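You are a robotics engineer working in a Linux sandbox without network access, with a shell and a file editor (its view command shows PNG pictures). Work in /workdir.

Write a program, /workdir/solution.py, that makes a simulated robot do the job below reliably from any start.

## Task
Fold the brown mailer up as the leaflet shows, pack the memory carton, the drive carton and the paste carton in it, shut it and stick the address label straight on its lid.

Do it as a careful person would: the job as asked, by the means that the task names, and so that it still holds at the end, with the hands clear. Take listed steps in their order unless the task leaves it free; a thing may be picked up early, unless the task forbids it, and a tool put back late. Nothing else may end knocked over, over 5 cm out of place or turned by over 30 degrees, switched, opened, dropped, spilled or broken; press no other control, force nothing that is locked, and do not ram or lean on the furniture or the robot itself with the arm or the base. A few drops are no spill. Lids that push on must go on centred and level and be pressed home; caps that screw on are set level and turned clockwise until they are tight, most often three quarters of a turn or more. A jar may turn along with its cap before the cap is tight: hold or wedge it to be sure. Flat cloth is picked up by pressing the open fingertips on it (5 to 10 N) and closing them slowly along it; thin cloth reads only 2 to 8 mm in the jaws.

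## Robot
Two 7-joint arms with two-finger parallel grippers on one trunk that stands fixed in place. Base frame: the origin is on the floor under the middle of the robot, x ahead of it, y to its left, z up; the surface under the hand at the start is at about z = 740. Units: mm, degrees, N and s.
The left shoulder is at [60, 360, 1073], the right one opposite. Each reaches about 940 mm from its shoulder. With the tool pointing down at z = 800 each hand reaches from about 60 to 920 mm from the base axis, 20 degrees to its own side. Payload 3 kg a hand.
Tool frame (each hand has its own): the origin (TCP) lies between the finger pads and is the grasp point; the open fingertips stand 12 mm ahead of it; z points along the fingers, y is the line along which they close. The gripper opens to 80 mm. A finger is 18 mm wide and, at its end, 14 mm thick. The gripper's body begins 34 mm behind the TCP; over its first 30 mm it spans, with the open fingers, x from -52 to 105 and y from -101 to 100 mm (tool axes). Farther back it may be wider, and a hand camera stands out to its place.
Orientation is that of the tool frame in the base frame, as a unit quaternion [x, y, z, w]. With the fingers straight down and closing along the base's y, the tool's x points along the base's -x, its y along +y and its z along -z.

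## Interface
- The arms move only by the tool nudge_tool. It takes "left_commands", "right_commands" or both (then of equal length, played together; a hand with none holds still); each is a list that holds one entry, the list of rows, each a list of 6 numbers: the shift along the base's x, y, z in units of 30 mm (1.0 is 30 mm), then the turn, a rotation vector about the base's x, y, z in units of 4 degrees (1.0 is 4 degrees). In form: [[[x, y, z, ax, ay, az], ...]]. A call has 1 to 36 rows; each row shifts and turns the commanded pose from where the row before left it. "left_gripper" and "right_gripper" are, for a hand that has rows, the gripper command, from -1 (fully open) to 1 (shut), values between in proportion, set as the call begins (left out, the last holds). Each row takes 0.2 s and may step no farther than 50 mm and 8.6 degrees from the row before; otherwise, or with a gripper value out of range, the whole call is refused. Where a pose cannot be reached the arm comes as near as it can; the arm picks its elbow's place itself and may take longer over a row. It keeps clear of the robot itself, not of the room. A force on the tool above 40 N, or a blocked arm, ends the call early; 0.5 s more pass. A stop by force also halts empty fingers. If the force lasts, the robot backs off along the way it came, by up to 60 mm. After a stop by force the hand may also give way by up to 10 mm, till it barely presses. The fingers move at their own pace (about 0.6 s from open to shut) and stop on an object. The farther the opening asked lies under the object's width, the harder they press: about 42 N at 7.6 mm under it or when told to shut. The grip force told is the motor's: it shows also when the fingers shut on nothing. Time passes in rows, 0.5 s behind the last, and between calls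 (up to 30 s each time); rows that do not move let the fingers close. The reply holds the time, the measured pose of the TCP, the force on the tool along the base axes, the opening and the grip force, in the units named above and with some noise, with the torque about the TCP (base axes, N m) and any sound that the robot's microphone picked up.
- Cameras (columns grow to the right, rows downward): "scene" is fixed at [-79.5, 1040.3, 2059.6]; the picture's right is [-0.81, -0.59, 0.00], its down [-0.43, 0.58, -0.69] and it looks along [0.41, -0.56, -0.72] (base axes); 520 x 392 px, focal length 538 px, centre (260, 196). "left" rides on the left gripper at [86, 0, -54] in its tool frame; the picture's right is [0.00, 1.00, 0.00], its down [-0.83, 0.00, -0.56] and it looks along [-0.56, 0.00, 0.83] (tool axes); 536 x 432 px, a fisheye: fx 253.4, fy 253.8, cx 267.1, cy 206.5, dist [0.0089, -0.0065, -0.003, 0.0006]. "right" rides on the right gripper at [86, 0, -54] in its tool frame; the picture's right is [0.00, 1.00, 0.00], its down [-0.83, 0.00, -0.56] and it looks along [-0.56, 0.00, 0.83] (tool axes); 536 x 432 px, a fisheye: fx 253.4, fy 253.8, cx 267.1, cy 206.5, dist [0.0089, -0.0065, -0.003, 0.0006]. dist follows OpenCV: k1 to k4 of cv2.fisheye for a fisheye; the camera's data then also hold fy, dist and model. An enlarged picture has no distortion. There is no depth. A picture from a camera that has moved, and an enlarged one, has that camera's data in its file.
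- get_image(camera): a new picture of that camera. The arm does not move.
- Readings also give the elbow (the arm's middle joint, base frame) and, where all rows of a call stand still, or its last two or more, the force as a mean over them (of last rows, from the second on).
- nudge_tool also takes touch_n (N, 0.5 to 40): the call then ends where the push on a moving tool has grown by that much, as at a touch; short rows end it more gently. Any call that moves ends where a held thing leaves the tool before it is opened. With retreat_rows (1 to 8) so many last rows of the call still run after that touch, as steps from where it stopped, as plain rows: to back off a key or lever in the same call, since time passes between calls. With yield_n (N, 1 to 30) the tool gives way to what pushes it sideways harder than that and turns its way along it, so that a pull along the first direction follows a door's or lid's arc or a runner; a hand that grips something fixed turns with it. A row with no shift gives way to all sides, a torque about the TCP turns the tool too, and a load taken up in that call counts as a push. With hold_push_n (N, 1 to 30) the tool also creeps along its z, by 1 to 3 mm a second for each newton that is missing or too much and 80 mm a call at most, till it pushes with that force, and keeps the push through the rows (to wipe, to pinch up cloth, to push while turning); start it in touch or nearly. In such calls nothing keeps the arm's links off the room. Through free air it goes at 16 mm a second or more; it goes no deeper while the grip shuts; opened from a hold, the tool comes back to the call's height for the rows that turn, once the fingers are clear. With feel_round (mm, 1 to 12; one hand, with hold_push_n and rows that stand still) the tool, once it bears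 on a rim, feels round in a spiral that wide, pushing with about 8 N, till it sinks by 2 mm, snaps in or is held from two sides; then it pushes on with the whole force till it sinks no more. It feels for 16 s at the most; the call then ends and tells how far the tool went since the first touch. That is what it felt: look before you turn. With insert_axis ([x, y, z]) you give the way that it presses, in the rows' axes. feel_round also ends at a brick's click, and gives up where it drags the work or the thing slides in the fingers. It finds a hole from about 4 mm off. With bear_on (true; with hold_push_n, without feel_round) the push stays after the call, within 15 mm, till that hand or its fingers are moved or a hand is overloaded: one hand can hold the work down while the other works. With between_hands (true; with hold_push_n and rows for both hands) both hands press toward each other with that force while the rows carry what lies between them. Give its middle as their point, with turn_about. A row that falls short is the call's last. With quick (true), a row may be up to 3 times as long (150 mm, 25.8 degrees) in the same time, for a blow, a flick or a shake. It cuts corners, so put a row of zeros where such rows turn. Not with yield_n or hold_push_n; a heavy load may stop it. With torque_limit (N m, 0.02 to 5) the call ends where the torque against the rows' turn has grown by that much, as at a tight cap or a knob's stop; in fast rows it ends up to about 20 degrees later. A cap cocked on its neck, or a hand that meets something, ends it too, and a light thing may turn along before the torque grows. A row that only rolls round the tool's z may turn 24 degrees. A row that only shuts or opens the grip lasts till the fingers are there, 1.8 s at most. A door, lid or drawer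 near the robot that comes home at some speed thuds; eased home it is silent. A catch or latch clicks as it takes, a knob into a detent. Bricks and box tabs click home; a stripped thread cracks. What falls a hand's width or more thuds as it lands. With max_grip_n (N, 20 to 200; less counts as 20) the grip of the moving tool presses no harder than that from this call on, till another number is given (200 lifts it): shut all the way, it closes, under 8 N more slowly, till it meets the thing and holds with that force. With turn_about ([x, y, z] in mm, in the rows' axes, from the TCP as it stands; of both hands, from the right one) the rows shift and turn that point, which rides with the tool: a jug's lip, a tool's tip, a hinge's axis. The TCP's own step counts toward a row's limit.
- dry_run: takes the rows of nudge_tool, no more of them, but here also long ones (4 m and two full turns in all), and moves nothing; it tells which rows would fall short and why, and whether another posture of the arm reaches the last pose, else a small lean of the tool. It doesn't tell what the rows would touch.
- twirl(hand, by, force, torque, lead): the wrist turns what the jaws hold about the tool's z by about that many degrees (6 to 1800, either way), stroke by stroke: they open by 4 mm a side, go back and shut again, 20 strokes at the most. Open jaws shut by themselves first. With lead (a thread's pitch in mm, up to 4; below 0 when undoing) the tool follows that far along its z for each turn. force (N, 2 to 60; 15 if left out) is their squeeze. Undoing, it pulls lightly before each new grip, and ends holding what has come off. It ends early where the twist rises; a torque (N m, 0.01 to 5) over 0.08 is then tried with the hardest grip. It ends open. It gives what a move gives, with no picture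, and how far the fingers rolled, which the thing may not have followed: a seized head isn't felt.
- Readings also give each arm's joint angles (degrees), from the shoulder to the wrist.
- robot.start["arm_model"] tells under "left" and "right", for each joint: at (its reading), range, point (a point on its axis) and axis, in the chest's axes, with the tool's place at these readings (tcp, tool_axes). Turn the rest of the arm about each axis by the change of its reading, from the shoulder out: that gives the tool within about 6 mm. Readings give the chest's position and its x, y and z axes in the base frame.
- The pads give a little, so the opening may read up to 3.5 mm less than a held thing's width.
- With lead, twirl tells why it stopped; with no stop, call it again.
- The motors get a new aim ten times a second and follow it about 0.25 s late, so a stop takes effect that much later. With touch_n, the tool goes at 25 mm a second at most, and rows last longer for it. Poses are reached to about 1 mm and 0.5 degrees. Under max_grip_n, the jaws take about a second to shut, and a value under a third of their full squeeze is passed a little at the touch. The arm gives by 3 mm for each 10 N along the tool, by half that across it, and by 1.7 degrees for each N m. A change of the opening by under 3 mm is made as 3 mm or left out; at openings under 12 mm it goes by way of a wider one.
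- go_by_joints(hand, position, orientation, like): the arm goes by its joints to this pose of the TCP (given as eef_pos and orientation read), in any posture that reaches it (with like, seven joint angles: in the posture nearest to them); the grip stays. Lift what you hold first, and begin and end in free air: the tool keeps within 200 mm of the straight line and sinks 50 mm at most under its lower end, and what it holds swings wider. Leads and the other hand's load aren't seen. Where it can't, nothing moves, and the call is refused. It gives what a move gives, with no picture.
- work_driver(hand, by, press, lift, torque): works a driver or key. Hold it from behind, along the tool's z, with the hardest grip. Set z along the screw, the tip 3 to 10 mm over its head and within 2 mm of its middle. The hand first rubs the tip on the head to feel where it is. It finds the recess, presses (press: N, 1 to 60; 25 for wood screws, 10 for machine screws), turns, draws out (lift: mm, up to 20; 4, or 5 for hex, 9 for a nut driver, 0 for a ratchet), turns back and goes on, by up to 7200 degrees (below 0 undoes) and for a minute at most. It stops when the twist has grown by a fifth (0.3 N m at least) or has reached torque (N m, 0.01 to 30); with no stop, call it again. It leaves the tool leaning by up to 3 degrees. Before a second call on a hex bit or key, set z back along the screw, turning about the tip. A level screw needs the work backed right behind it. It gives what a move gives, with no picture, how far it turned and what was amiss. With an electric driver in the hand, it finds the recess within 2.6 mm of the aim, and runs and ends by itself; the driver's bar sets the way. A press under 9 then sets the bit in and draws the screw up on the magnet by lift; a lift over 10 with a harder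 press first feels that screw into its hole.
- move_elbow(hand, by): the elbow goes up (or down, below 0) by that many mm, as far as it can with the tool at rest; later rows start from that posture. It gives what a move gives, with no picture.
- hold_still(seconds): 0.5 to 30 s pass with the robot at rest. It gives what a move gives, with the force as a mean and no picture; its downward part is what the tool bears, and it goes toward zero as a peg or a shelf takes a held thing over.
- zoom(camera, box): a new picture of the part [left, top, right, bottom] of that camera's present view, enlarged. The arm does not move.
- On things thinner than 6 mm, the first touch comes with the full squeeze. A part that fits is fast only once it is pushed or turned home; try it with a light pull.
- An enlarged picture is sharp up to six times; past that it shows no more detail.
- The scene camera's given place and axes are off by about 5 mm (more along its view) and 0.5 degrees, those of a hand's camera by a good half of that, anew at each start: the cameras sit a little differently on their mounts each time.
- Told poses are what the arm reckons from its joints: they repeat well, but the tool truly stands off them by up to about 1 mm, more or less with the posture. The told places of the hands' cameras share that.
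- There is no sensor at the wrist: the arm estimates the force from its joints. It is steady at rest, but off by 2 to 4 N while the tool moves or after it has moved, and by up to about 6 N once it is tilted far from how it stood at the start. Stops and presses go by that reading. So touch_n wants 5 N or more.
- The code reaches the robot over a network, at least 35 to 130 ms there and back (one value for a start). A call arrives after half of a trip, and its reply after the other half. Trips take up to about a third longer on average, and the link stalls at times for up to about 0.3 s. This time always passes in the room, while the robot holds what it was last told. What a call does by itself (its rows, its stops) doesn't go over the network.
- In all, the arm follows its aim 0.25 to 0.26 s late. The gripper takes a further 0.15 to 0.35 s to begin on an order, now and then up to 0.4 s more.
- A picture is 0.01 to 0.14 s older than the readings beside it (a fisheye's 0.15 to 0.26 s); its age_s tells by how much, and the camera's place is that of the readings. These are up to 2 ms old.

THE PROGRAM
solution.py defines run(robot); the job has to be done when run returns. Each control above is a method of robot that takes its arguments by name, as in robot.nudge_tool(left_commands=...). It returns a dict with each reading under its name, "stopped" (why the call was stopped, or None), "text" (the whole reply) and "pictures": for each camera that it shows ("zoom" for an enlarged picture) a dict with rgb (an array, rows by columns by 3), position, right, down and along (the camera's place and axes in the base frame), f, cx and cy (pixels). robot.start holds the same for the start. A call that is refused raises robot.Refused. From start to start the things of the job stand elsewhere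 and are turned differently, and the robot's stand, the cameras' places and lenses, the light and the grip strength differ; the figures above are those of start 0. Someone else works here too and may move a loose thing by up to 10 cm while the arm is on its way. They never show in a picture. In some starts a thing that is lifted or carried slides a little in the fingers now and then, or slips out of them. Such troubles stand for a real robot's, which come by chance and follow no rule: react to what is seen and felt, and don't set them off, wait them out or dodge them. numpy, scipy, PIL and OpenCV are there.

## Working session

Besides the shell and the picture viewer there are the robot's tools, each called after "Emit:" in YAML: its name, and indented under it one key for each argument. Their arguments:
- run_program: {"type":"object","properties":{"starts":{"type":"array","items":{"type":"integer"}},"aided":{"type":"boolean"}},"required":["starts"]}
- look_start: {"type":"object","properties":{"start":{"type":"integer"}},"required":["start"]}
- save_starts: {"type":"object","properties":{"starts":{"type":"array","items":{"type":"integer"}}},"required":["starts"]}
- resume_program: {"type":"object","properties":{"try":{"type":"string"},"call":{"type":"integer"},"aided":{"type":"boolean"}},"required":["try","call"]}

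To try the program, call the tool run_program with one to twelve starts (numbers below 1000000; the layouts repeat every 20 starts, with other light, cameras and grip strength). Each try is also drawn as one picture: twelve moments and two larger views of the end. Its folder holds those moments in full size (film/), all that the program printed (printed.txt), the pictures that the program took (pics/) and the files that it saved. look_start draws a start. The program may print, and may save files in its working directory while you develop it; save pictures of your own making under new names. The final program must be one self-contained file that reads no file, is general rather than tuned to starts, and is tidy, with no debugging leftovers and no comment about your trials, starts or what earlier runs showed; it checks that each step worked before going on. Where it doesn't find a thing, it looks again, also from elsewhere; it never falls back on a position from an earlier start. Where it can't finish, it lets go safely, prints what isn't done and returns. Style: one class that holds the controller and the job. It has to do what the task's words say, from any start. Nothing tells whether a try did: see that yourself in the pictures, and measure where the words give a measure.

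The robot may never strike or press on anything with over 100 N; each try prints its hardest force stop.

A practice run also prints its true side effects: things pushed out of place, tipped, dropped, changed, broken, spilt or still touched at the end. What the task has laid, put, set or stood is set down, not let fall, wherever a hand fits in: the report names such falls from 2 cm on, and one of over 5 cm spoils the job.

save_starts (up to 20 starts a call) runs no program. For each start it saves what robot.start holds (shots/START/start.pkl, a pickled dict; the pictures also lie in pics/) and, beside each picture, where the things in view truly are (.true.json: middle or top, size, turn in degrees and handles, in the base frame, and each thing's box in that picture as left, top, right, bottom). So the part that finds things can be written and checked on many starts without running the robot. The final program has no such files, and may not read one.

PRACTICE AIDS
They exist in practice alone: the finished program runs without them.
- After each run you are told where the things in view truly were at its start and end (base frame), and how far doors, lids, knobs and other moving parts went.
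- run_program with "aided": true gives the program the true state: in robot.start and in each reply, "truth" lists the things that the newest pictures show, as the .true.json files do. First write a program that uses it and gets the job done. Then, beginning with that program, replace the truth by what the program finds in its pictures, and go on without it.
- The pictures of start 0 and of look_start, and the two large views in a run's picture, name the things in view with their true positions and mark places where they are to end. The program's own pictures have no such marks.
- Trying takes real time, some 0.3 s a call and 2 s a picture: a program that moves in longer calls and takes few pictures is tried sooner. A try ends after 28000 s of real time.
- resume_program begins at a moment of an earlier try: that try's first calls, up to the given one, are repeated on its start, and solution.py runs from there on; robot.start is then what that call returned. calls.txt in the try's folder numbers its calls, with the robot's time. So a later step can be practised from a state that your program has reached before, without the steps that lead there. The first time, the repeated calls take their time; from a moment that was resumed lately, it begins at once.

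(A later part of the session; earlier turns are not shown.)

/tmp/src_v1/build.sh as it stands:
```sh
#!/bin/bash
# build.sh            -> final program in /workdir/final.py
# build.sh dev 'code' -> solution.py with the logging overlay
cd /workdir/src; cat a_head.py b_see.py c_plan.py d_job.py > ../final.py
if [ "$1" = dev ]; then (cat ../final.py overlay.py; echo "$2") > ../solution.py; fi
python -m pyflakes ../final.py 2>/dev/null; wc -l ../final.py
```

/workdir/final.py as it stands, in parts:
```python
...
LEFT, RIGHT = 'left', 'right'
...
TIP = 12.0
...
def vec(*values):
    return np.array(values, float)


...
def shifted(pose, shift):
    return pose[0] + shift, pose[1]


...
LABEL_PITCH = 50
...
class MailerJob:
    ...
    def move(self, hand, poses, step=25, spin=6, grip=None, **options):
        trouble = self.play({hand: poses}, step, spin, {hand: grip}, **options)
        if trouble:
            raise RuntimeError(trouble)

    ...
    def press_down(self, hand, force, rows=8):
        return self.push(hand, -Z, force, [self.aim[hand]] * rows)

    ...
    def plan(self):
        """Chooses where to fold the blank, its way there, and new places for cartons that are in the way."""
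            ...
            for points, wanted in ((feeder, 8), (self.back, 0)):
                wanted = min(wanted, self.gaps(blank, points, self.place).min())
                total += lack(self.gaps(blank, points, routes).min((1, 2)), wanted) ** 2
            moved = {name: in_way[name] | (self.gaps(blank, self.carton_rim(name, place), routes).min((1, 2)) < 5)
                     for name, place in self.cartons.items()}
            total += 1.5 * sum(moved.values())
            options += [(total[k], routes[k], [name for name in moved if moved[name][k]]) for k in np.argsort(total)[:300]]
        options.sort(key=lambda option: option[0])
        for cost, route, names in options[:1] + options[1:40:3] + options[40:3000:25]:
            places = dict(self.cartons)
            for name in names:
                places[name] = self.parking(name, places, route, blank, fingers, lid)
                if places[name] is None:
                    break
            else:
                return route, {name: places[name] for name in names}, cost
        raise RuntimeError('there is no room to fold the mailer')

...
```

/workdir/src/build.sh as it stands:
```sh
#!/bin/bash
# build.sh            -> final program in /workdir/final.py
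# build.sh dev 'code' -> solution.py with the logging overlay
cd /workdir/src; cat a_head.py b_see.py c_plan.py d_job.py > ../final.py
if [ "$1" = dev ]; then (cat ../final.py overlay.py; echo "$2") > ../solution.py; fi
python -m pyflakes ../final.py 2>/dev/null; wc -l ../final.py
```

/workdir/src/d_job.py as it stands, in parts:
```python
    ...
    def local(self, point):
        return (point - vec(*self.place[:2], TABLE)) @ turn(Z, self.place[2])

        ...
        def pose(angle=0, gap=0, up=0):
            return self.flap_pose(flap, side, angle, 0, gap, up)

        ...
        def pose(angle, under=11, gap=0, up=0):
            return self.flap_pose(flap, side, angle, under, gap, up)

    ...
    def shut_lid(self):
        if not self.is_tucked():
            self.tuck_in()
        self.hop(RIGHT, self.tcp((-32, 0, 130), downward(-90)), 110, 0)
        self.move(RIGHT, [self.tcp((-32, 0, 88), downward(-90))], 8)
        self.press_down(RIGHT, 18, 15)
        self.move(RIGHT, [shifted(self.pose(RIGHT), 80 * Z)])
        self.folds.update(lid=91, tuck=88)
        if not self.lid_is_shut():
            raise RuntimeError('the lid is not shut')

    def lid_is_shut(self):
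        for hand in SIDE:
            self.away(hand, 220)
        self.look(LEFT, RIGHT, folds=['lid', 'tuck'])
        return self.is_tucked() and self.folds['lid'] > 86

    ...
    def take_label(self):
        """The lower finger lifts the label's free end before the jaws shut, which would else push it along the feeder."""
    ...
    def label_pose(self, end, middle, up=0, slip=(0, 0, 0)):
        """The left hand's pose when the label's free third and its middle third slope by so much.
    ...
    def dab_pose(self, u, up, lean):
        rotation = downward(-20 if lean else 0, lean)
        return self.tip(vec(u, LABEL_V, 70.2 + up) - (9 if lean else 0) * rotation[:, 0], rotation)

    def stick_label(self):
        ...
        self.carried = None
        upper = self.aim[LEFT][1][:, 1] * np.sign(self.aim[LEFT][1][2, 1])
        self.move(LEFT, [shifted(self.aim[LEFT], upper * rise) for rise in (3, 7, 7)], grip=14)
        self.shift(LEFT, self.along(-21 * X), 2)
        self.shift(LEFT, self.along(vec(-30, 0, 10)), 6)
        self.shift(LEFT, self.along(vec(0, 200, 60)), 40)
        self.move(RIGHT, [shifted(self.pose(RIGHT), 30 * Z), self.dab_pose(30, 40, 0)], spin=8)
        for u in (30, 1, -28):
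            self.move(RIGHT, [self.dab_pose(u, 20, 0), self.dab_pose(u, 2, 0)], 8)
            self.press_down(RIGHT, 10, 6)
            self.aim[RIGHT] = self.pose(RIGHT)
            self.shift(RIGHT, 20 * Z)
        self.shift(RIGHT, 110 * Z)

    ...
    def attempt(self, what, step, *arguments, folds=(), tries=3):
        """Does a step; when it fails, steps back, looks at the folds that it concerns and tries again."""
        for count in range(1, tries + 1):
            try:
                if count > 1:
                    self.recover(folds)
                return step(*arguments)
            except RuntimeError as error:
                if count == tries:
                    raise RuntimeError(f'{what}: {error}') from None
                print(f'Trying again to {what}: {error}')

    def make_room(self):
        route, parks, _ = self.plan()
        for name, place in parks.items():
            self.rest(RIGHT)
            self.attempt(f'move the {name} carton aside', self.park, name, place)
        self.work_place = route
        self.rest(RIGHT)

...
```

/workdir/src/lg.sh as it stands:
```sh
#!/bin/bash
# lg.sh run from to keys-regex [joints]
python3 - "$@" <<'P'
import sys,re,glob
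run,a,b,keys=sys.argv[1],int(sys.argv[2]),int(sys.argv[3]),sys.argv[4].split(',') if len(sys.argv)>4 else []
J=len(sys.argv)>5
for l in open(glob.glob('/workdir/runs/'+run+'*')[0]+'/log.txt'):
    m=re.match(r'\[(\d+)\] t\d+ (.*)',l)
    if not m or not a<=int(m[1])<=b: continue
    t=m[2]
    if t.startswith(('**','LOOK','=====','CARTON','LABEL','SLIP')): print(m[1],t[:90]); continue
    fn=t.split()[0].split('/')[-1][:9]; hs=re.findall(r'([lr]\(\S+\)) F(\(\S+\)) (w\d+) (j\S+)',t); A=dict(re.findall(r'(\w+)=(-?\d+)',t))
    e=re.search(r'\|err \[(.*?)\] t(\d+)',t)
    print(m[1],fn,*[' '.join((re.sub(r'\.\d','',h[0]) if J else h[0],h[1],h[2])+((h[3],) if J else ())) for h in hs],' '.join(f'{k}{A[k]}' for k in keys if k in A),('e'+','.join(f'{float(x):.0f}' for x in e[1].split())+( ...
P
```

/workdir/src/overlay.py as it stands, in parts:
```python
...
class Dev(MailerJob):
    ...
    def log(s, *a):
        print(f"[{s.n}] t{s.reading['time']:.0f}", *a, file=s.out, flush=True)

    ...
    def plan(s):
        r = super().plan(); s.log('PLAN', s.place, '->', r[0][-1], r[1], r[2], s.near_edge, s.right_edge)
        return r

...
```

```bash
cd /workdir && grep -hE 'shut_lid/press_down/push' runs/095*/log.txt | sed -E 's/.*push (r\([^)]*\)) (F\([^)]*\)).* (L=[0-9]+).*/\1 \2 \3/' | tr '\n' ';'; echo; for d in runs/095*; do grep -E 'LOOK.*lid .* tuck' $d/log.txt | sed -E 's/.*(lid.*)/\1/' | tr '\n' ';'; echo; done; grep -hE 'tuck_in' runs/095_start203/log.txt | head -0; for d in runs/095*; do grep -E 'tuck_in r' $d/log.txt | sed -E 's/.* (w[0-9]+) .*e[0-9-]+,[0-9-]+,[0-9]+ (.*)\|err \[([^]]*)\] t([0-9]+).*/\2 t\4/' | grep -oE '( L=-?[0-9]+| TF=[0-9]+)' | tr -d '\n ='; echo; done
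```

```text
r(-31.3,0.5,79.5) F(-3,-4,17) L=92;r(-32.2,0.4,79.2) F(-4,-4,16) L=92;r(-31.0,0.2,79.6) F(-7,-1,17) L=92;r(-31.7,0.9,79.5) F(-5,-5,18) L=92;r(-31.3,-0.4,79.3) F(-6,-5,17) L=92;r(-32.4,0.4,79.6) F(-8,-4,18) L=92;r(-31.4,0.9,79.0) F(-7,-2,16) L=92;r(-31.7,0.8,79.5) F(-6,-3,19) L=92;r(-31.9,-0.4,79.6) F(-6,-6,17) L=92;r(-31.5,0.5,79.6) F(-6,-3,17) L=92;r(-31.1,-0.1,79.4) F(-5,-6,19) L=92;r(-31.7,-0.7,79.4) F(-6,-3,18) L=92;
lid 8/6 tuck 104/107;lid 102/88 tuck 96/91;lid 102/91 tuck 88/88;lid 104/92 tuck 88/88;
lid 11/8 tuck 102/106;lid 70/72 tuck 96/103;lid 102/92 tuck 88/88;lid 105/92 tuck 88/88;
lid 6/4 tuck 106/108;lid 101/84 tuck 96/95;lid 102/92 tuck 88/88;lid 104/91 tuck 88/88;
lid 7/4 tuck 107/110;lid 84/83 tuck 96/96;lid 102/92 tuck 88/88;lid 104/92 tuck 88/88;
lid 8/6 tuck 105/108;lid 102/84 tuck 96/95;lid 101/92 tuck 88/88;lid 103/92 tuck 88/88;
lid 6/6 tuck 107/108;lid 102/89 tuck 96/91;lid 101/92 tuck 88/88;lid 103/92 tuck 88/88;
lid 8/4 tuck 105/110;lid 75/75 tuck 92/102;lid 101/92 tuck 88/88;lid 103/92 tuck 88/88;
lid 9/6 tuck 105/108;lid 73/74 tuck 93/102;lid 102/92 tuck 88/88;lid 104/92 tuck 88/88;
lid 9/6 tuck 107/110;lid 102/85 tuck 96/94;lid 100/92 tuck 88/88;lid 102/92 tuck 88/88;
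lid 8/6 tuck 105/108;lid 73/74 tuck 94/102;lid 102/91 tuck 88/88;lid 104/92 tuck 88/88;
lid 8/6 tuck 103/106;lid 102/88 tuck 96/92;lid 102/91 tuck 88/88;lid 104/91 tuck 88/88;
lid 9/6 tuck 103/107;lid 86/84 tuck 96/95;lid 102/92 tuck 88/88;lid 104/92 tuck 88/88;
L6TF106L4TF109L33TF114L33TF128L56TF128L63TF119L65TF105L88TF91L88TF91
L8TF105L6TF109L32TF116L32TF128L56TF129L62TF119L65TF106L83TF96L72TF103
L4TF107L3TF110L34TF114L33TF127L56TF128L62TF120L67TF105L84TF95L84TF95
L5TF108L3TF112L32TF117L33TF127L56TF127L63TF120L66TF105L85TF94L83TF96
L6TF106L4TF108L35TF113L34TF129L56TF129L63TF120L67TF105L84TF95L84TF95
L6TF107L5TF110L36TF113L35TF127L56TF128L62TF120L65TF105L89TF91L89TF91
L5TF109L4TF111L36TF114L34TF127L56TF128L63TF120L66TF105L85TF95L75TF102
L6TF108L5TF110L33TF115L33TF128L56TF128L63TF120L66TF105L84TF95L74TF102
L7TF110L6TF110L32TF116L33TF129L57TF130L63TF120L66TF105L85TF94L85TF94
L6TF107L4TF109L31TF116L32TF127L56TF129L63TF118L67TF105L84TF95L74TF102
L6TF106L4TF108L30TF115L32TF125L55TF126L66TF118L71TF103L88TF92L88TF92
L6TF108L6TF107L35TF114L33TF128L56TF128L62TF120L66TF105L84TF95L84TF95
```

```bash
cd /workdir && python - <<'P'
p='src/d_job.py'; s=open(p).read()
def rep(old,new):
    global s
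    assert s.count(old)==1,(s.count(old),old)
    s=s.replace(old,new)
rep("[self.dab_pose(u, 20, 0), self.dab_pose(u, 2, 0)], 8)","[self.dab_pose(u, 20, 0), self.dab_pose(u, u / 40, 0)], 8)")
rep('''        self.press_down(RIGHT, 18, 15)
        self.move(RIGHT, [shifted(self.pose(RIGHT), 80 * Z)])
        self.folds.update(lid=91, tuck=88)
        if not self.lid_is_shut():
''','''        self.press_down(RIGHT, 18, 15)
        home = self.local(self.pose(RIGHT)[0])[2] < 84
        self.move(RIGHT, [shifted(self.pose(RIGHT), 80 * Z)])
        self.folds.update(lid=91, tuck=88)
        if not (home and self.lid_is_shut()):
''')
open(p,'w').write(s)
P
cat > /tmp/lt.py <<'P'
def ltest(s):
    s.place = vec(500, 10, 5)
    call = s.call
    def logged(control, **a):
        r = call(control, **a); t = s.T['address label']; p, R = s.pose(LEFT)
        s.log('LT', (vec(*t['centre']) - p) @ R - (0, 0, TIP + 35.5), t['centre'], t['tilt'], t['yaw'], t['foot_top_z'], 'address label' in s.now)
        return r
    s.call = logged
    s.take_label()
    s.move(LEFT, [s.label_pose(LABEL_PITCH, LABEL_PITCH, 110)], 30)
Dev.steps = lambda s: [('find the things', s.survey, (), ()), ('label', ltest, (s,), ())]
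P
src/build.sh dev "$(cat /tmp/lt.py)"
```

```text
1650 ../final.py
```

Emit:
run_program:
  starts: [200,205,217,218]
  aided: true

```text
start 200: the program ran to its end; ended at 162 s after 94 calls; force stops 0; side effects: parcel label is still touched; picture: runs/096_start200/film.png
truly, at the start (base frame, mm): brown mailer middle [460.0, 103.0, 741.0], turned -86.0 degrees; memory carton middle [522.0, -199.0, 748.0], turned -25.0 degrees; brown mailer inside top [464.0, 103.0, 743.0], turned -86.0 degrees; drive carton middle [653.0, -192.0, 748.0], turned -8.0 degrees; paste carton middle [651.0, -65.0, 748.0], turned -176.0 degrees; address label middle [608.0, 363.0, 815.0], turned -102.0 degrees; label feeder middle [647.0, 354.0, 777.0], turned -102.0 degrees; brown mailer left lid wing middle [631.0, 227.0, 741.0], turned to 0.0 degrees (shut 90.0, open 0.0); brown mailer left back ear middle [540.0, 228.0, 741.0], turned to 0.0 degrees (shut 90.0, open 0.0); brown mailer left inner wall middle [446.0, 309.0, 741.0], turned to 0.0 degrees (shut 90.0, open 0.0); brown mailer left wall top middle [448.0, 272.0, 741.0], turned to 0.0 degrees (shut 90.0, open 0.0); brown mailer left outer wall middle [451.0, 235.0, 741.0], turned to -0.0 degrees (shut 90.0, open 0.0); brown mailer right inner wall middle [473.0, -104.0, 741.0], turned to 0.0 degrees (shut 90.0, open 0.0); brown mailer lid middle [639.0, 115.0, 741.0], turned to -0.0 degrees (shut 90.0, open 0.0); brown mailer right wall top middle [471.0, -67.0, 741.0], turned to 0.0 degrees (shut 90.0, open 0.0); brown mailer back wall middle [550.0, 109.0, 741.0], turned to -0.0 degrees (shut 90.0, open 0.0)
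truly, at the end (base frame, mm): brown mailer middle [460.0, 103.0, 741.0], turned -86.0 degrees; memory carton middle [522.0, -199.0, 748.0], turned -25.0 degrees; brown mailer inside top [464.0, 103.0, 743.0], turned -86.0 degrees; drive carton middle [653.0, -192.0, 748.0], turned -8.0 degrees; paste carton middle [651.0, -65.0, 748.0], turned -176.0 degrees; address label middle [500.0, 349.0, 1005.0], turned -179.0 degrees; label feeder middle [647.0, 354.0, 777.0], turned -102.0 degrees; brown mailer left inner wall middle [446.0, 309.0, 741.0], turned to 0.0 degrees (shut 90.0, open 0.0); brown mailer left wall top middle [448.0, 272.0, 741.0], turned to 0.0 degrees (shut 90.0, open 0.0); brown mailer left back ear middle [540.0, 228.0, 741.0], turned to 0.0 degrees (shut 90.0, open 0.0); brown mailer left outer wall middle [451.0, 235.0, 741.0], turned to -0.0 degrees (shut 90.0, open 0.0); brown mailer left lid wing middle [631.0, 227.0, 741.0], turned to 0.0 degrees (shut 90.0, open 0.0); blue memory module middle [622.0, 555.0, 753.0], turned -90.0 degrees; brown mailer left front ear middle [363.0, 216.0, 741.0], turned to -0.0 degrees (shut 90.0, open 0.0); red wireless card middle [679.0, 562.0, 753.0], turned -90.0 degrees; brown mailer back wall middle [550.0, 109.0, 741.0], turned to -0.0 degrees (shut 90.0, open 0.0)
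truly, parts that move: brown mailer left lid wing turns from 90 (shut) to 0 (open) degrees: 0 at the start, 0 to 0 on the way, 0 at the end; brown mailer left back ear turns from 90 (shut) to 0 (open) degrees: 0 at the start, 0 to 0 on the way, 0 at the end; brown mailer left inner wall turns from 90 (shut) to 0 (open) degrees: 0 at the start, 0 to 0 on the way, 0 at the end; brown mailer left wall top turns from 90 (shut) to 0 (open) degrees: 0 at the start, 0 to 0 on the way, 0 at the end; brown mailer left outer wall turns from 90 (shut) to 0 (open) degrees: -0 at the start, -0 to -0 on the way, -0 at the end; brown mailer right inner wall turns from 90 (shut) to 0 (open) degrees: 0 at the start, 0 to 0 on the way, 0 at the end; brown mailer lid turns from 90 (shut) to 0 (open) degrees: -0 at the start, -0 to -0 on the way, -0 at the end; brown mailer right wall top turns from 90 (shut) to 0 (open) degrees: 0 at the start, 0 to 0 on the way, 0 at the end
94 calls, 9 notes

start 205: the program ran to its end; ended at 65 s after 30 calls; force stops 0; side effects: parcel label is still touched; picture: runs/096_start205/film.png
truly, at the start (base frame, mm): brown mailer middle [457.0, 1.0, 741.0], turned -67.0 degrees; memory carton middle [296.0, -202.0, 748.0], turned -76.0 degrees; brown mailer inside top [461.0, 3.0, 743.0], turned -67.0 degrees; drive carton middle [434.0, -274.0, 748.0], turned 169.0 degrees; paste carton middle [679.0, -125.0, 748.0], turned -44.0 degrees; address label middle [501.0, 359.0, 815.0], turned -75.0 degrees; brown mailer left lid wing middle [578.0, 174.0, 741.0], turned to 0.0 degrees (shut 90.0, open 0.0); brown mailer lid middle [622.0, 71.0, 741.0], turned to -0.0 degrees (shut 90.0, open 0.0); brown mailer right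 inner wall middle [538.0, -189.0, 741.0], turned to 0.0 degrees (shut 90.0, open 0.0); brown mailer left back ear middle [492.0, 146.0, 741.0], turned to 0.0 degrees (shut 90.0, open 0.0); brown mailer tuck flap middle [701.0, 105.0, 741.0], turned to -0.0 degrees (shut 90.0, open 0.0); brown mailer back wall middle [540.0, 36.0, 741.0], turned to -0.0 degrees (shut 90.0, open 0.0); brown mailer right wall top middle [524.0, -155.0, 741.0], turned to 0.0 degrees (shut 90.0, open 0.0); leaflet middle [859.0, 75.0, 873.0], turned -96.0 degrees; label feeder middle [541.0, 370.0, 777.0], turned -75.0 degrees; brown mailer right lid wing middle [666.0, -32.0, 741.0], turned to 0.0 degrees (shut 90.0, open 0.0)
truly, at the end (base frame, mm): brown mailer middle [457.0, 1.0, 741.0], turned -67.0 degrees; memory carton middle [296.0, -202.0, 748.0], turned -76.0 degrees; brown mailer inside top [461.0, 3.0, 743.0], turned -67.0 degrees; drive carton middle [434.0, -274.0, 748.0], turned 169.0 degrees; paste carton middle [679.0, -125.0, 748.0], turned -44.0 degrees; address label middle [512.0, -8.0, 955.0], turned -85.0 degrees; brown mailer right inner wall middle [538.0, -189.0, 741.0], turned to 0.0 degrees (shut 90.0, open 0.0); brown mailer right wall top middle [524.0, -155.0, 741.0], turned to 0.0 degrees (shut 90.0, open 0.0); brown mailer right back ear middle [586.0, -75.0, 741.0], turned to 0.0 degrees (shut 90.0, open 0.0); brown mailer right outer wall middle [509.0, -121.0, 741.0], turned to -0.0 degrees (shut 90.0, open 0.0); brown mailer back wall middle [540.0, 36.0, 741.0], turned to -0.0 degrees (shut 90.0, open 0.0); brown mailer right lid wing middle [666.0, -32.0, 741.0], turned to 0.0 degrees (shut 90.0, open 0.0); brown mailer front wall middle [374.0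, -34.0, 741.0], turned to 0.0 degrees (shut 90.0, open 0.0); brown mailer right front ear middle [422.0, -144.0, 741.0], turned to -0.0 degrees (shut 90.0, open 0.0); brown mailer left outer wall middle [405.0, 123.0, 741.0], turned to -0.0 degrees (shut 90.0, open 0.0); brown mailer left back ear middle [492.0, 146.0, 741.0], turned to 0.0 degrees (shut 90.0, open 0.0)
truly, parts that move: brown mailer left lid wing turns from 90 (shut) to 0 (open) degrees: 0 at the start, 0 to 0 on the way, 0 at the end; brown mailer lid turns from 90 (shut) to 0 (open) degrees: -0 at the start, -0 to -0 on the way, -0 at the end; brown mailer right inner wall turns from 90 (shut) to 0 (open) degrees: 0 at the start, 0 to 0 on the way, 0 at the end; brown mailer left back ear turns from 90 (shut) to 0 (open) degrees: 0 at the start, 0 to 0 on the way, 0 at the end; brown mailer tuck flap turns from 90 (shut) to 0 (open) degrees: -0 at the start, -0 to -0 on the way, -0 at the end; brown mailer back wall turns from 90 (shut) to 0 (open) degrees: -0 at the start, -0 to -0 on the way, -0 at the end; brown mailer right wall top turns from 90 (shut) to 0 (open) degrees: 0 at the start, 0 to 0 on the way, 0 at the end; brown mailer right lid wing turns from 90 (shut) to 0 (open) degrees: 0 at the start, 0 to 0 on the way, 0 at the end
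30 calls, 2 notes

start 217: the program ran to its end; ended at 64 s after 30 calls; force stops 0; side effects: parcel label is still touched; picture: runs/096_start217/film.png
truly, at the start (base frame, mm): brown mailer middle [495.0, -39.0, 741.0], turned -78.0 degrees; memory carton middle [369.0, -293.0, 748.0], turned -95.0 degrees; brown mailer inside top [499.0, -38.0, 743.0], turned -78.0 degrees; drive carton middle [475.0, -337.0, 748.0], turned -151.0 degrees; paste carton middle [663.0, -260.0, 748.0], turned 66.0 degrees; address label middle [676.0, 228.0, 815.0], turned -126.0 degrees; label feeder middle [709.0, 204.0, 777.0], turned -126.0 degrees; brown mailer left lid wing middle [647.0, 108.0, 741.0], turned to 0.0 degrees (shut 90.0, open 0.0); brown mailer left back ear middle [557.0, 97.0, 741.0], turned to 0.0 degrees (shut 90.0, open 0.0); brown mailer lid middle [671.0, -1.0, 741.0], turned to -0.0 degrees (shut 90.0, open 0.0); brown mailer tuck flap middle [754.0, 16.0, 741.0], turned to -0.0 degrees (shut 90.0, open 0.0); purple usb board middle [736.0, 394.0, 755.0], turned -90.0 degrees; brown mailer left wall top middle [460.0, 128.0, 741.0], turned to 0.0 degrees (shut 90.0, open 0.0); brown mailer left inner wall middle [452.0, 164.0, 741.0], turned to 0.0 degrees (shut 90.0, open 0.0); brown mailer back wall middle [584.0, -20.0, 741.0], turned to -0.0 degrees (shut 90.0, open 0.0); blue memory module middle [622.0, 405.0, 753.0], turned -90.0 degrees
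truly, at the end (base frame, mm): brown mailer middle [495.0, -39.0, 741.0], turned -78.0 degrees; memory carton middle [369.0, -293.0, 748.0], turned -95.0 degrees; brown mailer inside top [499.0, -38.0, 743.0], turned -78.0 degrees; drive carton middle [475.0, -337.0, 748.0], turned -151.0 degrees; paste carton middle [663.0, -260.0, 748.0], turned 66.0 degrees; address label middle [513.0, -7.0, 954.0], turned -85.0 degrees; brown mailer right back ear middle [607.0, -138.0, 741.0], turned to 0.0 degrees (shut 90.0, open 0.0); brown mailer right wall top middle [530.0, -205.0, 741.0], turned to 0.0 degrees (shut 90.0, open 0.0); brown mailer right inner wall middle [538.0, -241.0, 741.0], turned to 0.0 degrees (shut 90.0, open 0.0); brown mailer right outer wall middle [522.0, -168.0, 741.0], turned to -0.0 degrees (shut 90.0, open 0.0); brown mailer right lid wing middle [694.0, -111.0, 741.0], turned to 0.0 degrees (shut 90.0, open 0.0); brown mailer front wall middle [407.0, -57.0, 741.0], turned to 0.0 degrees (shut 90.0, open 0.0); brown mailer back wall middle [584.0, -20.0, 741.0], turned to -0.0 degrees (shut 90.0, open 0.0); brown mailer left outer wall middle [468.0, 91.0, 741.0], turned to -0.0 degrees (shut 90.0, open 0.0); brown mailer left front ear middle [383.0, 60.0, 741.0], turned to -0.0 degrees (shut 90.0, open 0.0); brown mailer left back ear middle [557.0, 97.0, 741.0], turned to 0.0 degrees (shut 90.0, open 0.0)
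truly, parts that move: brown mailer left lid wing turns from 90 (shut) to 0 (open) degrees: 0 at the start, 0 to 0 on the way, 0 at the end; brown mailer left back ear turns from 90 (shut) to 0 (open) degrees: 0 at the start, 0 to 0 on the way, 0 at the end; brown mailer lid turns from 90 (shut) to 0 (open) degrees: -0 at the start, -0 to -0 on the way, -0 at the end; brown mailer tuck flap turns from 90 (shut) to 0 (open) degrees: -0 at the start, -0 to -0 on the way, -0 at the end; brown mailer left wall top turns from 90 (shut) to 0 (open) degrees: 0 at the start, 0 to 0 on the way, 0 at the end; brown mailer left inner wall turns from 90 (shut) to 0 (open) degrees: 0 at the start, 0 to 0 on the way, 0 at the end; brown mailer back wall turns from 90 (shut) to 0 (open) degrees: -0 at the start, -0 to -0 on the way, -0 at the end; brown mailer right wall top turns from 90 (shut) to 0 (open) degrees: 0 at the start, 0 to 0 on the way, 0 at the end
30 calls, 2 notes

start 218: the program ran to its end; ended at 94 s after 52 calls; force stops 1, the hardest at 40 N; side effects: none; picture: runs/096_start218/film.png
truly, at the start (base frame, mm): brown mailer middle [388.0, 242.0, 741.0], turned -88.0 degrees; memory carton middle [350.0, -108.0, 748.0], turned 171.0 degrees; brown mailer inside top [392.0, 242.0, 743.0], turned -88.0 degrees; drive carton middle [519.0, -49.0, 748.0], turned -63.0 degrees; paste carton middle [612.0, -5.0, 748.0], turned -55.0 degrees; address label middle [629.0, 455.0, 815.0], turned -110.0 degrees; brown mailer left back ear middle [473.0, 365.0, 741.0], turned to 0.0 degrees (shut 90.0, open 0.0); brown mailer left inner wall middle [381.0, 448.0, 741.0], turned to 0.0 degrees (shut 90.0, open 0.0); brown mailer left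 wall top middle [382.0, 411.0, 741.0], turned to 0.0 degrees (shut 90.0, open 0.0); brown mailer left outer wall middle [383.0, 374.0, 741.0], turned to -0.0 degrees (shut 90.0, open 0.0); brown mailer left lid wing middle [563.0, 360.0, 741.0], turned to 0.0 degrees (shut 90.0, open 0.0); label feeder middle [668.0, 441.0, 777.0], turned -110.0 degrees; brown mailer left front ear middle [295.0, 359.0, 741.0], turned to -0.0 degrees (shut 90.0, open 0.0); blue memory module middle [572.0, 605.0, 753.0], turned -90.0 degrees; brown mailer back wall middle [478.0, 245.0, 741.0], turned to -0.0 degrees (shut 90.0, open 0.0); brown mailer lid middle [567.0, 248.0, 741.0], turned to -0.0 degrees (shut 90.0, open 0.0)
truly, at the end (base frame, mm): brown mailer middle [388.0, 242.0, 741.0], turned -88.0 degrees; memory carton middle [350.0, -108.0, 748.0], turned 171.0 degrees; brown mailer inside top [392.0, 242.0, 743.0], turned -88.0 degrees; drive carton middle [519.0, -49.0, 748.0], turned -63.0 degrees; paste carton middle [612.0, -5.0, 748.0], turned -55.0 degrees; address label middle [527.0, 348.0, 1003.0], turned -92.0 degrees; brown mailer left lid wing middle [563.0, 360.0, 741.0], turned to 0.0 degrees (shut 90.0, open 0.0); label feeder middle [668.0, 441.0, 777.0], turned -110.0 degrees; brown mailer left back ear middle [473.0, 365.0, 741.0], turned to 0.0 degrees (shut 90.0, open 0.0); brown mailer lid middle [567.0, 248.0, 741.0], turned to -0.0 degrees (shut 90.0, open 0.0); brown mailer back wall middle [478.0, 245.0, 741.0], turned to -0.0 degrees (shut 90.0, open 0.0); brown mailer tuck flap middle [652.0, 250.0, 741.0], turned to -0.0 degrees (shut 90.0, open 0.0); brown mailer left outer wall middle [383.0, 374.0, 741.0], turned to -0.0 degrees (shut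 90.0, open 0.0); brown mailer left wall top middle [382.0, 411.0, 741.0], turned to 0.0 degrees (shut 90.0, open 0.0); brown mailer left inner wall middle [381.0, 448.0, 741.0], turned to 0.0 degrees (shut 90.0, open 0.0); brown mailer right lid wing middle [571.0, 135.0, 741.0], turned to 0.0 degrees (shut 90.0, open 0.0)
truly, parts that move: brown mailer left back ear turns from 90 (shut) to 0 (open) degrees: 0 at the start, 0 to 0 on the way, 0 at the end; brown mailer left inner wall turns from 90 (shut) to 0 (open) degrees: 0 at the start, 0 to 0 on the way, 0 at the end; brown mailer left wall top turns from 90 (shut) to 0 (open) degrees: 0 at the start, 0 to 0 on the way, 0 at the end; brown mailer left outer wall turns from 90 (shut) to 0 (open) degrees: -0 at the start, -0 to -0 on the way, -0 at the end; brown mailer left lid wing turns from 90 (shut) to 0 (open) degrees: 0 at the start, 0 to 0 on the way, 0 at the end; brown mailer left front ear turns from 90 (shut) to 0 (open) degrees: -0 at the start, -0 to -0 on the way, -0 at the end; brown mailer back wall turns from 90 (shut) to 0 (open) degrees: -0 at the start, -0 to -0 on the way, -0 at the end; brown mailer lid turns from 90 (shut) to 0 (open) degrees: -0 at the start, -0 to -0 on the way, -0 at the end
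52 calls, 11 notes
```

```bash
cd /workdir && for s in 205 217; do echo == $s; grep -E ' LT |LABEL' runs/096_start$s/log.txt | tail -8 | cut -c1-110; done; for s in 200 218; do echo == $s;  grep -E '\*\*|LABEL|Gave' runs/096_start$s/log.txt | cut -c1-150; done; src/lg.sh 096_start218 20 32 x J; grep ' LT ' runs/096_start218/log.txt | sed -n 6,13p | cut -c1-110
```

```text
== 205
[23] t51 LT [ -0.5 -52.9 103.8] [501.0, 359.0, 815.0] 0 -75.0 [814.0, 816.0] True
[24] t52 LT [-0.5 45.6 15.6] [501.0, 359.0, 815.0] 0 -75.0 [814.0, 816.0] True
[25] t54 LT [ -1.4  19.  -16.9] [501.0, 359.0, 815.0] 0 -75.0 [814.0, 816.0] True
[26] t56 LT [-0.4 11.2 -9.7] [501.0, 360.0, 818.0] 0 -75.0 [815.0, 821.0] True
[27] t58 LT [-0.7 18.  -9.8] [505.0, 361.0, 824.0] 0 -75.0 [815.0, 834.0] True
[28] t60 LT [-0.8 -2.9 -3.4] [514.0, 363.0, 862.0] 45 -75.0 [833.0, 892.0] True
[29] t62 LT [-0.8 -2.7 -4.2] [500.0, 359.0, 933.0] 45 -75.0 [903.0, 962.0] True
[30] t65 LT [-1.1 -1.9 -3.6] [513.0, -8.0, 955.0] 55 -85.0 [920.0, 989.0] True
== 217
[23] t50 LT [ -0.9 -54.3 103.1] [676.0, 228.0, 815.0] 0 -126.0 [814.0, 816.0] True
[24] t51 LT [-1.1 45.1 14.1] [676.0, 228.0, 815.0] 0 -126.0 [814.0, 816.0] True
[25] t53 LT [ -1.   18.6 -17.9] [676.0, 228.0, 815.0] 0 -126.0 [814.0, 816.0] True
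[26] t54 LT [  0.3  11.8 -10.9] [677.0, 228.0, 818.0] 0 -126.0 [815.0, 821.0] True
[27] t56 LT [  0.5  18.  -11. ] [680.0, 226.0, 824.0] 0 -126.0 [815.0, 834.0] True
[28] t60 LT [-0.5 -2.4 -5. ] [687.0, 220.0, 863.0] 45 -127.0 [833.0, 892.0] True
[29] t61 LT [ 0.1 -3.1 -4.3] [676.0, 229.0, 932.0] 45 -127.0 [903.0, 962.0] True
[30] t64 LT [-0.3 -2.7 -5. ] [512.0, -7.0, 954.0] 55 -85.0 [919.0, 988.0] True
== 200
[15] t17 LABEL [608.4 364.  -12.3] 0.83 [ 0.4  1.  -0.3]
[22] t43 LABEL [606.2 364.  -13.2] 0.66 [-1.8  1.  -1.2]
[28] t59 ** JUMP address label [10. -3. 38.]
[29] t60 ** JUMP address label [-14.   3.  69.]
[30] t63 ** SHORT ltest/logged left hand out of reach, approached as far as the arm can: ro
[30] t63 ** FAIL label the left arm falls short
[42] t86 LABEL [720.1 276.5  52. ] 0.34 [120.1 -48.5 -24. ]
[46] t90 LABEL [731.2 300.9 127.8] 0.30 [123.2 -26.1  70.8]
[50] t96 LABEL [737.3 289.3 154. ] 0.36 [270.3  78.3 152. ]
[54] t102 LABEL [738.3 278.5 141.1] 0.25 [ 67.3  67.5 139.1]
[58] t108 LABEL [746.5 286.6 154. ] 0.30 [236.5 324.6 138. ]
[58] t108 ** FAIL label a thing is not found
[70] t127 LABEL [722.9 278.2  -1.2] 0.32 [115.9 -45.8 -38.2]
[74] t130 LABEL [693.3 298.3 100.5] 0.38 [ 82.3 -24.7  88.5]
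[78] t135 LABEL [728.1 304.  100.9] 0.29 [281.1  96.   61.9]
[82] t140 LABEL [667.4 568.1  94.4] 0.32 [  5.4 350.1   7.4]
[86] t145 LABEL [740.6 276.6 137.5] 0.28 [228.6 315.6 126.5]
[86] t145 ** FAIL label a thing is not found
Gave up: label: a thing is not found. Not done: label.
[88] t149 ** JUMP address label [30. -1. 80.]
[91] t155 ** JUMP address label [ -7. 234. -71.]
[92] t159 ** JUMP address label [-39. 154. -35.]
== 218
[15] t17 LABEL [630.  456.5 -19.7] 0.71 [1.  1.5 0.3]
[22] t44 LABEL [628.  456.5 -19.7] 0.62 [-1.   1.5  0.3]
[28] t59 ** JUMP address label [11. -3. 37.]
[29] t60 ** JUMP address label [-14.   5.  70.]
[30] t63 ** SHORT ltest/logged left hand out of reach, approached as far as the arm can: ro
[30] t63 ** FAIL label the left arm falls short
[32] t66 ** STOP logged row 4 (left hand): the force on the tool passed its limit at 40 
[37] t74 ** UNSEEN [0.17, 0.17, 0.46, 0.46]
[44] t82 ** UNSEEN [0.17, 0.17, 0.45, 0.45]
Gave up: label: the mailer is not seen. Not done: label.
[45] t85 ** JUMP address label [-30. -12. -17.]
[46] t86 ** JUMP address label [-53.  17.  58.]
[49] t90 ** JUMP address label [ 52. 142.  13.]
[50] t92 ** JUMP address label [-6. 33.  4.]
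20 logged l(168,432,185) (-1,1,-4) w80 j-14,16,5,121,-2,44,-28   
20 LT   
21 LT   
22 LT   
22 LABEL [628.  456.5 -19.7] 0.62 [-1.   1.5  0.3]
23 logged l(92,467,213) (-1,2,-3) w80 j-103,43,69,135,-123,-7,-34   
23 LT   
24 logged l(96,465,80) (-2,-1,-2) w28 j-98,70,60,129,-143,7,-36   
24 LT   
25 logged l(134,448,79) (-2,2,-2) w28 j-92,72,60,124,-140,8,-36   
25 LT   
26 logged l(133,447,93) (-0,1,-3) w28 j-92,70,61,125,-138,8,-35   
26 LT   
27 logged l(132,448,95) (-4,2,3) w0 j-92,69,61,126,-138,8,-35   
27 LT   
28 ** JUMP address label [11. -3. 37.]
28 logged l(150,440,152) (0,0,-1) w0 j-90,59,64,126,-128,4,-35   
28 LT   
29 ** JUMP address label [-14.   5.  70.]
29 logged l(137,447,222) (-2,-1,-3) w0 j-92,41,66,130,-117,-7,-34   
29 LT   
30 logged l(45,159,238) (8,30,-0) w0 j-78,42,98,148,-111,43,9   
30 ** SHORT ltest/logged left hand out of reach, approached as far as the arm can: ro
30 LT   
30 ** FAIL label the left arm falls short
31 logged r(25,66,217) (-11,-26,-1) w80 j26,22,18,108,-7,50,-88   
31 LT   
32 logged r(25,63,258) (-3,-0,2) w80 j26,19,19,105,-6,56,-87   
32 ** STOP logged row 4 (left hand): the force on the tool passed its limit at 40 
32 LT   
[23] t49 LT [ -1.1 -52.  105.2] [629.0, 455.0, 815.0] 0 -110.0 [814.0, 816.0] True
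[24] t51 LT [-0.4 46.  15.9] [629.0, 455.0, 815.0] 0 -110.0 [814.0, 816.0] True
[25] t52 LT [ -0.7  20.1 -16.4] [629.0, 455.0, 815.0] 0 -110.0 [814.0, 816.0] True
[26] t54 LT [-0.5 11.3 -8.7] [629.0, 455.0, 817.0] 0 -110.0 [815.0, 819.0] True
[27] t56 LT [-0.4 17.8 -8.3] [632.0, 454.0, 824.0] 0 -110.0 [815.0, 834.0] True
[28] t59 LT [-0.2 -2.7 -1.9] [643.0, 451.0, 861.0] 45 -110.0 [832.0, 891.0] True
[29] t60 LT [-0.3 -2.6 -1.9] [629.0, 456.0, 931.0] 45 -110.0 [901.0, 960.0] True
[30] t63 LT [-0.2 -2.9 -1.6] [561.0, 170.0, 943.0] 51 -93.0 [910.0, 977.0] True
```

```bash
cd /workdir && python - <<'P'
def edit(p,*pairs):
    s=open(p).read()
    for old,new in pairs:
        assert s.count(old)==1,(s.count(old),old)
        s=s.replace(old,new)
    open(p,'w').write(s)
edit('src/c_plan.py',("for cost, route, names in","for _, route, names in"),("for name in names}, cost","for name in names}"))
edit('src/d_job.py',("route, parks, _ = self.plan()","route, parks = self.plan()"),
("            except RuntimeError as error:\n                if count == tries:","            except (RuntimeError, ValueError, IndexError) as error:\n                if count == tries:"))
edit('src/overlay.py',("r[1], r[2], s.near","r[1], s.near"))
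P
src/build.sh; cp final.py solution.py; python -c "import ast;ast.parse(open('solution.py').read())"; grep -nE 'open\(|pickle|truth|print\(' solution.py; awk 'length>150' solution.py | wc -l
```

```text
1650 ../final.py
1603:                print(f'Trying again to {what}: {error}')
1640:                print(f'Gave up: {error}. Not done: ' + '; '.join(entry[0] for entry in steps[index:]) + '.')
1644:                    print(f'The hands could not be cleared: {error}')
1646:        print('The mailer is folded, packed, shut and labelled.')
0
```

Emit:
run_program:
  starts: [304,307,310,311,312,315,318,319,320,325]
  aided: false

```text
start 304: the program ran to its end; ended at 898 s after 571 calls; force stops 0; side effects: none; picture: runs/097_start304/film.png
truly, at the start (base frame, mm): brown mailer middle [518.0, 129.0, 741.0], turned -94.0 degrees; memory carton middle [495.0, -195.0, 748.0], turned 144.0 degrees; brown mailer inside top [522.0, 129.0, 743.0], turned -94.0 degrees; drive carton middle [592.0, -245.0, 748.0], turned -99.0 degrees; paste carton middle [736.0, -165.0, 748.0], turned -42.0 degrees; address label middle [687.0, 332.0, 815.0], turned -97.0 degrees; label feeder middle [727.0, 327.0, 777.0], turned -97.0 degrees; brown mailer left back ear middle [616.0, 242.0, 741.0], turned to 0.0 degrees (shut 90.0, open 0.0); brown mailer left wall top middle [530.0, 299.0, 741.0], turned to 0.0 degrees (shut 90.0, open 0.0); brown mailer left inner wall middle [533.0, 335.0, 741.0], turned to 0.0 degrees (shut 90.0, open 0.0); brown mailer left outer wall middle [528.0, 261.0, 741.0], turned to -0.0 degrees (shut 90.0, open 0.0); brown mailer left lid wing middle [705.0, 228.0, 741.0], turned to 0.0 degrees (shut 90.0, open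 0.0); brown mailer left front ear middle [438.0, 256.0, 741.0], turned to -0.0 degrees (shut 90.0, open 0.0); brown mailer back wall middle [608.0, 122.0, 741.0], turned to -0.0 degrees (shut 90.0, open 0.0); brown mailer right inner wall middle [503.0, -77.0, 741.0], turned to 0.0 degrees (shut 90.0, open 0.0); brown mailer lid middle [697.0, 116.0, 741.0], turned to -0.0 degrees (shut 90.0, open 0.0)
truly, at the end (base frame, mm): address label middle [494.0, -7.0, 809.0], turned -85.0 degrees; brown mailer left wall top middle [485.0, 107.0, 809.0], turned to 93.7 degrees (shut 90.0, open 0.0); brown mailer right wall top middle [502.0, -83.0, 810.0], turned to 85.5 degrees (shut 90.0, open 0.0); brown mailer left outer wall middle [485.0, 110.0, 776.0], turned to 89.6 degrees (shut 90.0, open 0.0); brown mailer right outer wall middle [502.0, -86.0, 776.0], turned to 89.6 degrees (shut 90.0, open 0.0); brown mailer left inner wall middle [485.0, 103.0, 776.0], turned to 85.6 degrees (shut 90.0, open 0.0); brown mailer right inner wall middle [501.0, -79.0, 777.0], turned to 93.9 degrees (shut 90.0, open 0.0); brown mailer lid middle [494.0, 12.0, 807.0], turned to 91.5 degrees (shut 90.0, open 0.0); brown mailer front wall middle [437.0, 7.0, 775.0], turned to 89.4 degrees (shut 90.0, open 0.0); label feeder middle [727.0, 327.0, 777.0], turned -97.0 degrees; blue memory module middle [672.0, 505.0, 753.0], turned -90.0 degrees; red wireless card middle [729.0, 512.0, 753.0], turned -90.0 degrees
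truly, parts that move: brown mailer left back ear turns from 90 (shut) to 0 (open) degrees: 0 at the start, -0.1 to 149 on the way, 89.5 at the end; brown mailer left wall top turns from 90 (shut) to 0 (open) degrees: 0 at the start, -0.6 to 94.9 on the way, 93.7 at the end; brown mailer left inner wall turns from 90 (shut) to 0 (open) degrees: 0 at the start, 0 to 138.4 on the way, 85.6 at the end; brown mailer left outer wall turns from 90 (shut) to 0 (open) degrees: -0 at the start, -0.4 to 90.4 on the way, 89.6 at the end; brown mailer left lid wing turns from 90 (shut) to 0 (open) degrees: 0 at the start, -0.7 to 159 on the way, 89.1 at the end; brown mailer left front ear turns from 90 (shut) to 0 (open) degrees: -0 at the start, -37.1 to 154.3 on the way, 89.5 at the end; brown mailer back wall turns from 90 (shut) to 0 (open) degrees: -0 at the start, -0 to 91.1 on the way, 90.9 at the end; brown mailer right inner wall turns from 90 (shut) to 0 (open) degrees: 0 at the start, 0 to 138.9 on the way, 93.9 at the end
The mailer is folded, packed, shut and labelled.

start 307: the program ran to its end; ended at 928 s after 578 calls; force stops 1, the hardest at 40 N; side effects: none; picture: runs/097_start307/film.png
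truly, at the start (base frame, mm): brown mailer middle [535.0, 128.0, 741.0], turned -87.0 degrees; memory carton middle [494.0, -183.0, 748.0], turned -119.0 degrees; brown mailer inside top [539.0, 128.0, 743.0], turned -87.0 degrees; drive carton middle [813.0, -50.0, 748.0], turned -76.0 degrees; paste carton middle [672.0, -112.0, 748.0], turned -36.0 degrees; address label middle [766.0, 372.0, 815.0], turned -107.0 degrees; brown mailer left front ear middle [440.0, 243.0, 741.0], turned to -0.0 degrees (shut 90.0, open 0.0); brown mailer left outer wall middle [528.0, 260.0, 741.0], turned to -0.0 degrees (shut 90.0, open 0.0); brown mailer left wall top middle [526.0, 297.0, 741.0], turned to 0.0 degrees (shut 90.0, open 0.0); brown mailer left inner wall middle [524.0, 334.0, 741.0], turned to 0.0 degrees (shut 90.0, open 0.0); brown mailer front wall middle [444.0, 123.0, 741.0], turned to 0.0 degrees (shut 90.0, open 0.0); brown mailer left back ear middle [618.0, 252.0, 741.0], turned to 0.0 degrees (shut 90.0, open 0.0); brown mailer right inner wall middle [545.0, -79.0, 741.0], turned to 0.0 degrees (shut 90.0, open 0.0); brown mailer back wall middle [625.0, 132.0, 741.0], turned to -0.0 degrees (shut 90.0, open 0.0); brown mailer right wall top middle [543.0, -42.0, 741.0], turned to 0.0 degrees (shut 90.0, open 0.0); brown mailer left lid wing middle [708.0, 249.0, 741.0], turned to 0.0 degrees (shut 90.0, open 0.0)
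truly, at the end (base frame, mm): address label middle [496.0, -9.0, 809.0], turned -84.0 degrees; brown mailer left wall top middle [486.0, 107.0, 809.0], turned to 91.0 degrees (shut 90.0, open 0.0); brown mailer right wall top middle [506.0, -82.0, 810.0], turned to 85.4 degrees (shut 90.0, open 0.0); brown mailer left outer wall middle [486.0, 110.0, 776.0], turned to 89.6 degrees (shut 90.0, open 0.0); brown mailer left lid wing middle [489.0, 100.0, 782.0], turned to 89.1 degrees (shut 90.0, open 0.0); brown mailer left inner wall middle [487.0, 103.0, 776.0], turned to 88.4 degrees (shut 90.0, open 0.0); brown mailer right outer wall middle [507.0, -86.0, 776.0], turned to 89.6 degrees (shut 90.0, open 0.0); brown mailer right inner wall middle [506.0, -78.0, 777.0], turned to 94.0 degrees (shut 90.0, open 0.0); brown mailer lid middle [497.0, 12.0, 807.0], turned to 91.5 degrees (shut 90.0, open 0.0); brown mailer front wall middle [440.0, 6.0, 775.0], turned to 89.4 degrees (shut 90.0, open 0.0); label feeder middle [804.0, 360.0, 777.0], turned -107.0 degrees
truly, parts that move: brown mailer left front ear turns from 90 (shut) to 0 (open) degrees: -0 at the start, -22.6 to 153.7 on the way, 89.5 at the end; brown mailer left outer wall turns from 90 (shut) to 0 (open) degrees: -0 at the start, -1.9 to 90.5 on the way, 89.6 at the end; brown mailer left wall top turns from 90 (shut) to 0 (open) degrees: 0 at the start, -0.5 to 92.5 on the way, 91 at the end; brown mailer left inner wall turns from 90 (shut) to 0 (open) degrees: 0 at the start, 0 to 134.1 on the way, 88.4 at the end; brown mailer front wall turns from 90 (shut) to 0 (open) degrees: 0 at the start, 0 to 155.3 on the way, 89.4 at the end; brown mailer left back ear turns from 90 (shut) to 0 (open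) degrees: 0 at the start, -0.1 to 149.5 on the way, 89.5 at the end; brown mailer right inner wall turns from 90 (shut) to 0 (open) degrees: 0 at the start, -0.1 to 138.4 on the way, 94 at the end; brown mailer back wall turns from 90 (shut) to 0 (open) degrees: -0 at the start, -0 to 91.1 on the way, 90.9 at the end
The mailer is folded, packed, shut and labelled.

start 310: the program ran to its end; ended at 903 s after 577 calls; force stops 1, the hardest at 40 N; side effects: none; picture: runs/097_start310/film.png
truly, at the start (base frame, mm): brown mailer middle [411.0, 52.0, 741.0], turned -72.0 degrees; memory carton middle [357.0, -206.0, 748.0], turned -11.0 degrees; brown mailer inside top [415.0, 54.0, 743.0], turned -72.0 degrees; drive carton middle [680.0, -171.0, 748.0], turned 90.0 degrees; paste carton middle [574.0, -221.0, 748.0], turned 108.0 degrees; address label middle [618.0, 322.0, 815.0], turned -56.0 degrees; brown mailer right inner wall middle [476.0, -144.0, 741.0], turned to 0.0 degrees (shut 90.0, open 0.0); brown mailer right wall top middle [464.0, -109.0, 741.0], turned to 0.0 degrees (shut 90.0, open 0.0); brown mailer right outer wall middle [453.0, -74.0, 741.0], turned to -0.0 degrees (shut 90.0, open 0.0); brown mailer right front ear middle [364.0, -90.0, 741.0], turned to -0.0 degrees (shut 90.0, open 0.0); brown mailer right back ear middle [534.0, -34.0, 741.0], turned to 0.0 degrees (shut 90.0, open 0.0); brown mailer left lid wing middle [547.0, 215.0, 741.0], turned to 0.0 degrees (shut 90.0, open 0.0); brown mailer lid middle [582.0, 108.0, 741.0], turned to -0.0 degrees (shut 90.0, open 0.0); brown mailer tuck flap middle [663.0, 135.0, 741.0], turned to -0.0 degrees (shut 90.0, open 0.0); label feeder middle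 [652.0, 344.0, 777.0], turned -56.0 degrees; brown mailer left back ear middle [459.0, 194.0, 741.0], turned to 0.0 degrees (shut 90.0, open 0.0)
truly, at the end (base frame, mm): address label middle [494.0, -19.0, 809.0], turned -82.0 degrees; brown mailer left wall top middle [478.0, 94.0, 809.0], turned to 93.6 degrees (shut 90.0, open 0.0); brown mailer right wall top middle [503.0, -94.0, 810.0], turned to 85.1 degrees (shut 90.0, open 0.0); brown mailer left outer wall middle [478.0, 98.0, 776.0], turned to 89.6 degrees (shut 90.0, open 0.0); brown mailer right outer wall middle [504.0, -98.0, 776.0], turned to 89.6 degrees (shut 90.0, open 0.0); brown mailer left inner wall middle [479.0, 90.0, 776.0], turned to 85.8 degrees (shut 90.0, open 0.0); brown mailer right inner wall middle [503.0, -91.0, 777.0], turned to 94.2 degrees (shut 90.0, open 0.0); brown mailer lid middle [491.0, 0.0, 807.0], turned to 91.5 degrees (shut 90.0, open 0.0); label feeder middle [652.0, 344.0, 777.0], turned -56.0 degrees; brown mailer front wall middle [434.0, -8.0, 775.0], turned to 89.4 degrees (shut 90.0, open 0.0); blue memory module middle [572.0, 505.0, 753.0], turned -90.0 degrees; purple usb board middle [686.0, 494.0, 755.0], turned -90.0 degrees; card rest middle [632.0, 552.0, 745.0], turned -90.0 degrees; blue memory module middle [572.0, 599.0, 753.0], turned -90.0 degrees
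truly, parts that move: brown mailer right inner wall turns from 90 (shut) to 0 (open) degrees: 0 at the start, 0 to 137.3 on the way, 94.2 at the end; brown mailer right wall top turns from 90 (shut) to 0 (open) degrees: 0 at the start, 0 to 88.2 on the way, 85.1 at the end; brown mailer right outer wall turns from 90 (shut) to 0 (open) degrees: -0 at the start, -0 to 90.5 on the way, 89.6 at the end; brown mailer right front ear turns from 90 (shut) to 0 (open) degrees: -0 at the start, -35.3 to 155.8 on the way, 89.5 at the end; brown mailer right back ear turns from 90 (shut) to 0 (open) degrees: 0 at the start, -0.1 to 149.3 on the way, 89.5 at the end; brown mailer left lid wing turns from 90 (shut) to 0 (open) degrees: 0 at the start, -0.1 to 161.7 on the way, 90.2 at the end; brown mailer lid turns from 90 (shut) to 0 (open) degrees: -0 at the start, -2.4 to 91.5 on the way, 91.5 at the end; brown mailer tuck flap turns from 90 (shut) to 0 (open) degrees: -0 at the start, -0.8 to 130.7 on the way, 88.1 at the end
The mailer is folded, packed, shut and labelled.

start 311: the program ran to its end; ended at 862 s after 544 calls; force stops 0; side effects: none; picture: runs/097_start311/film.png
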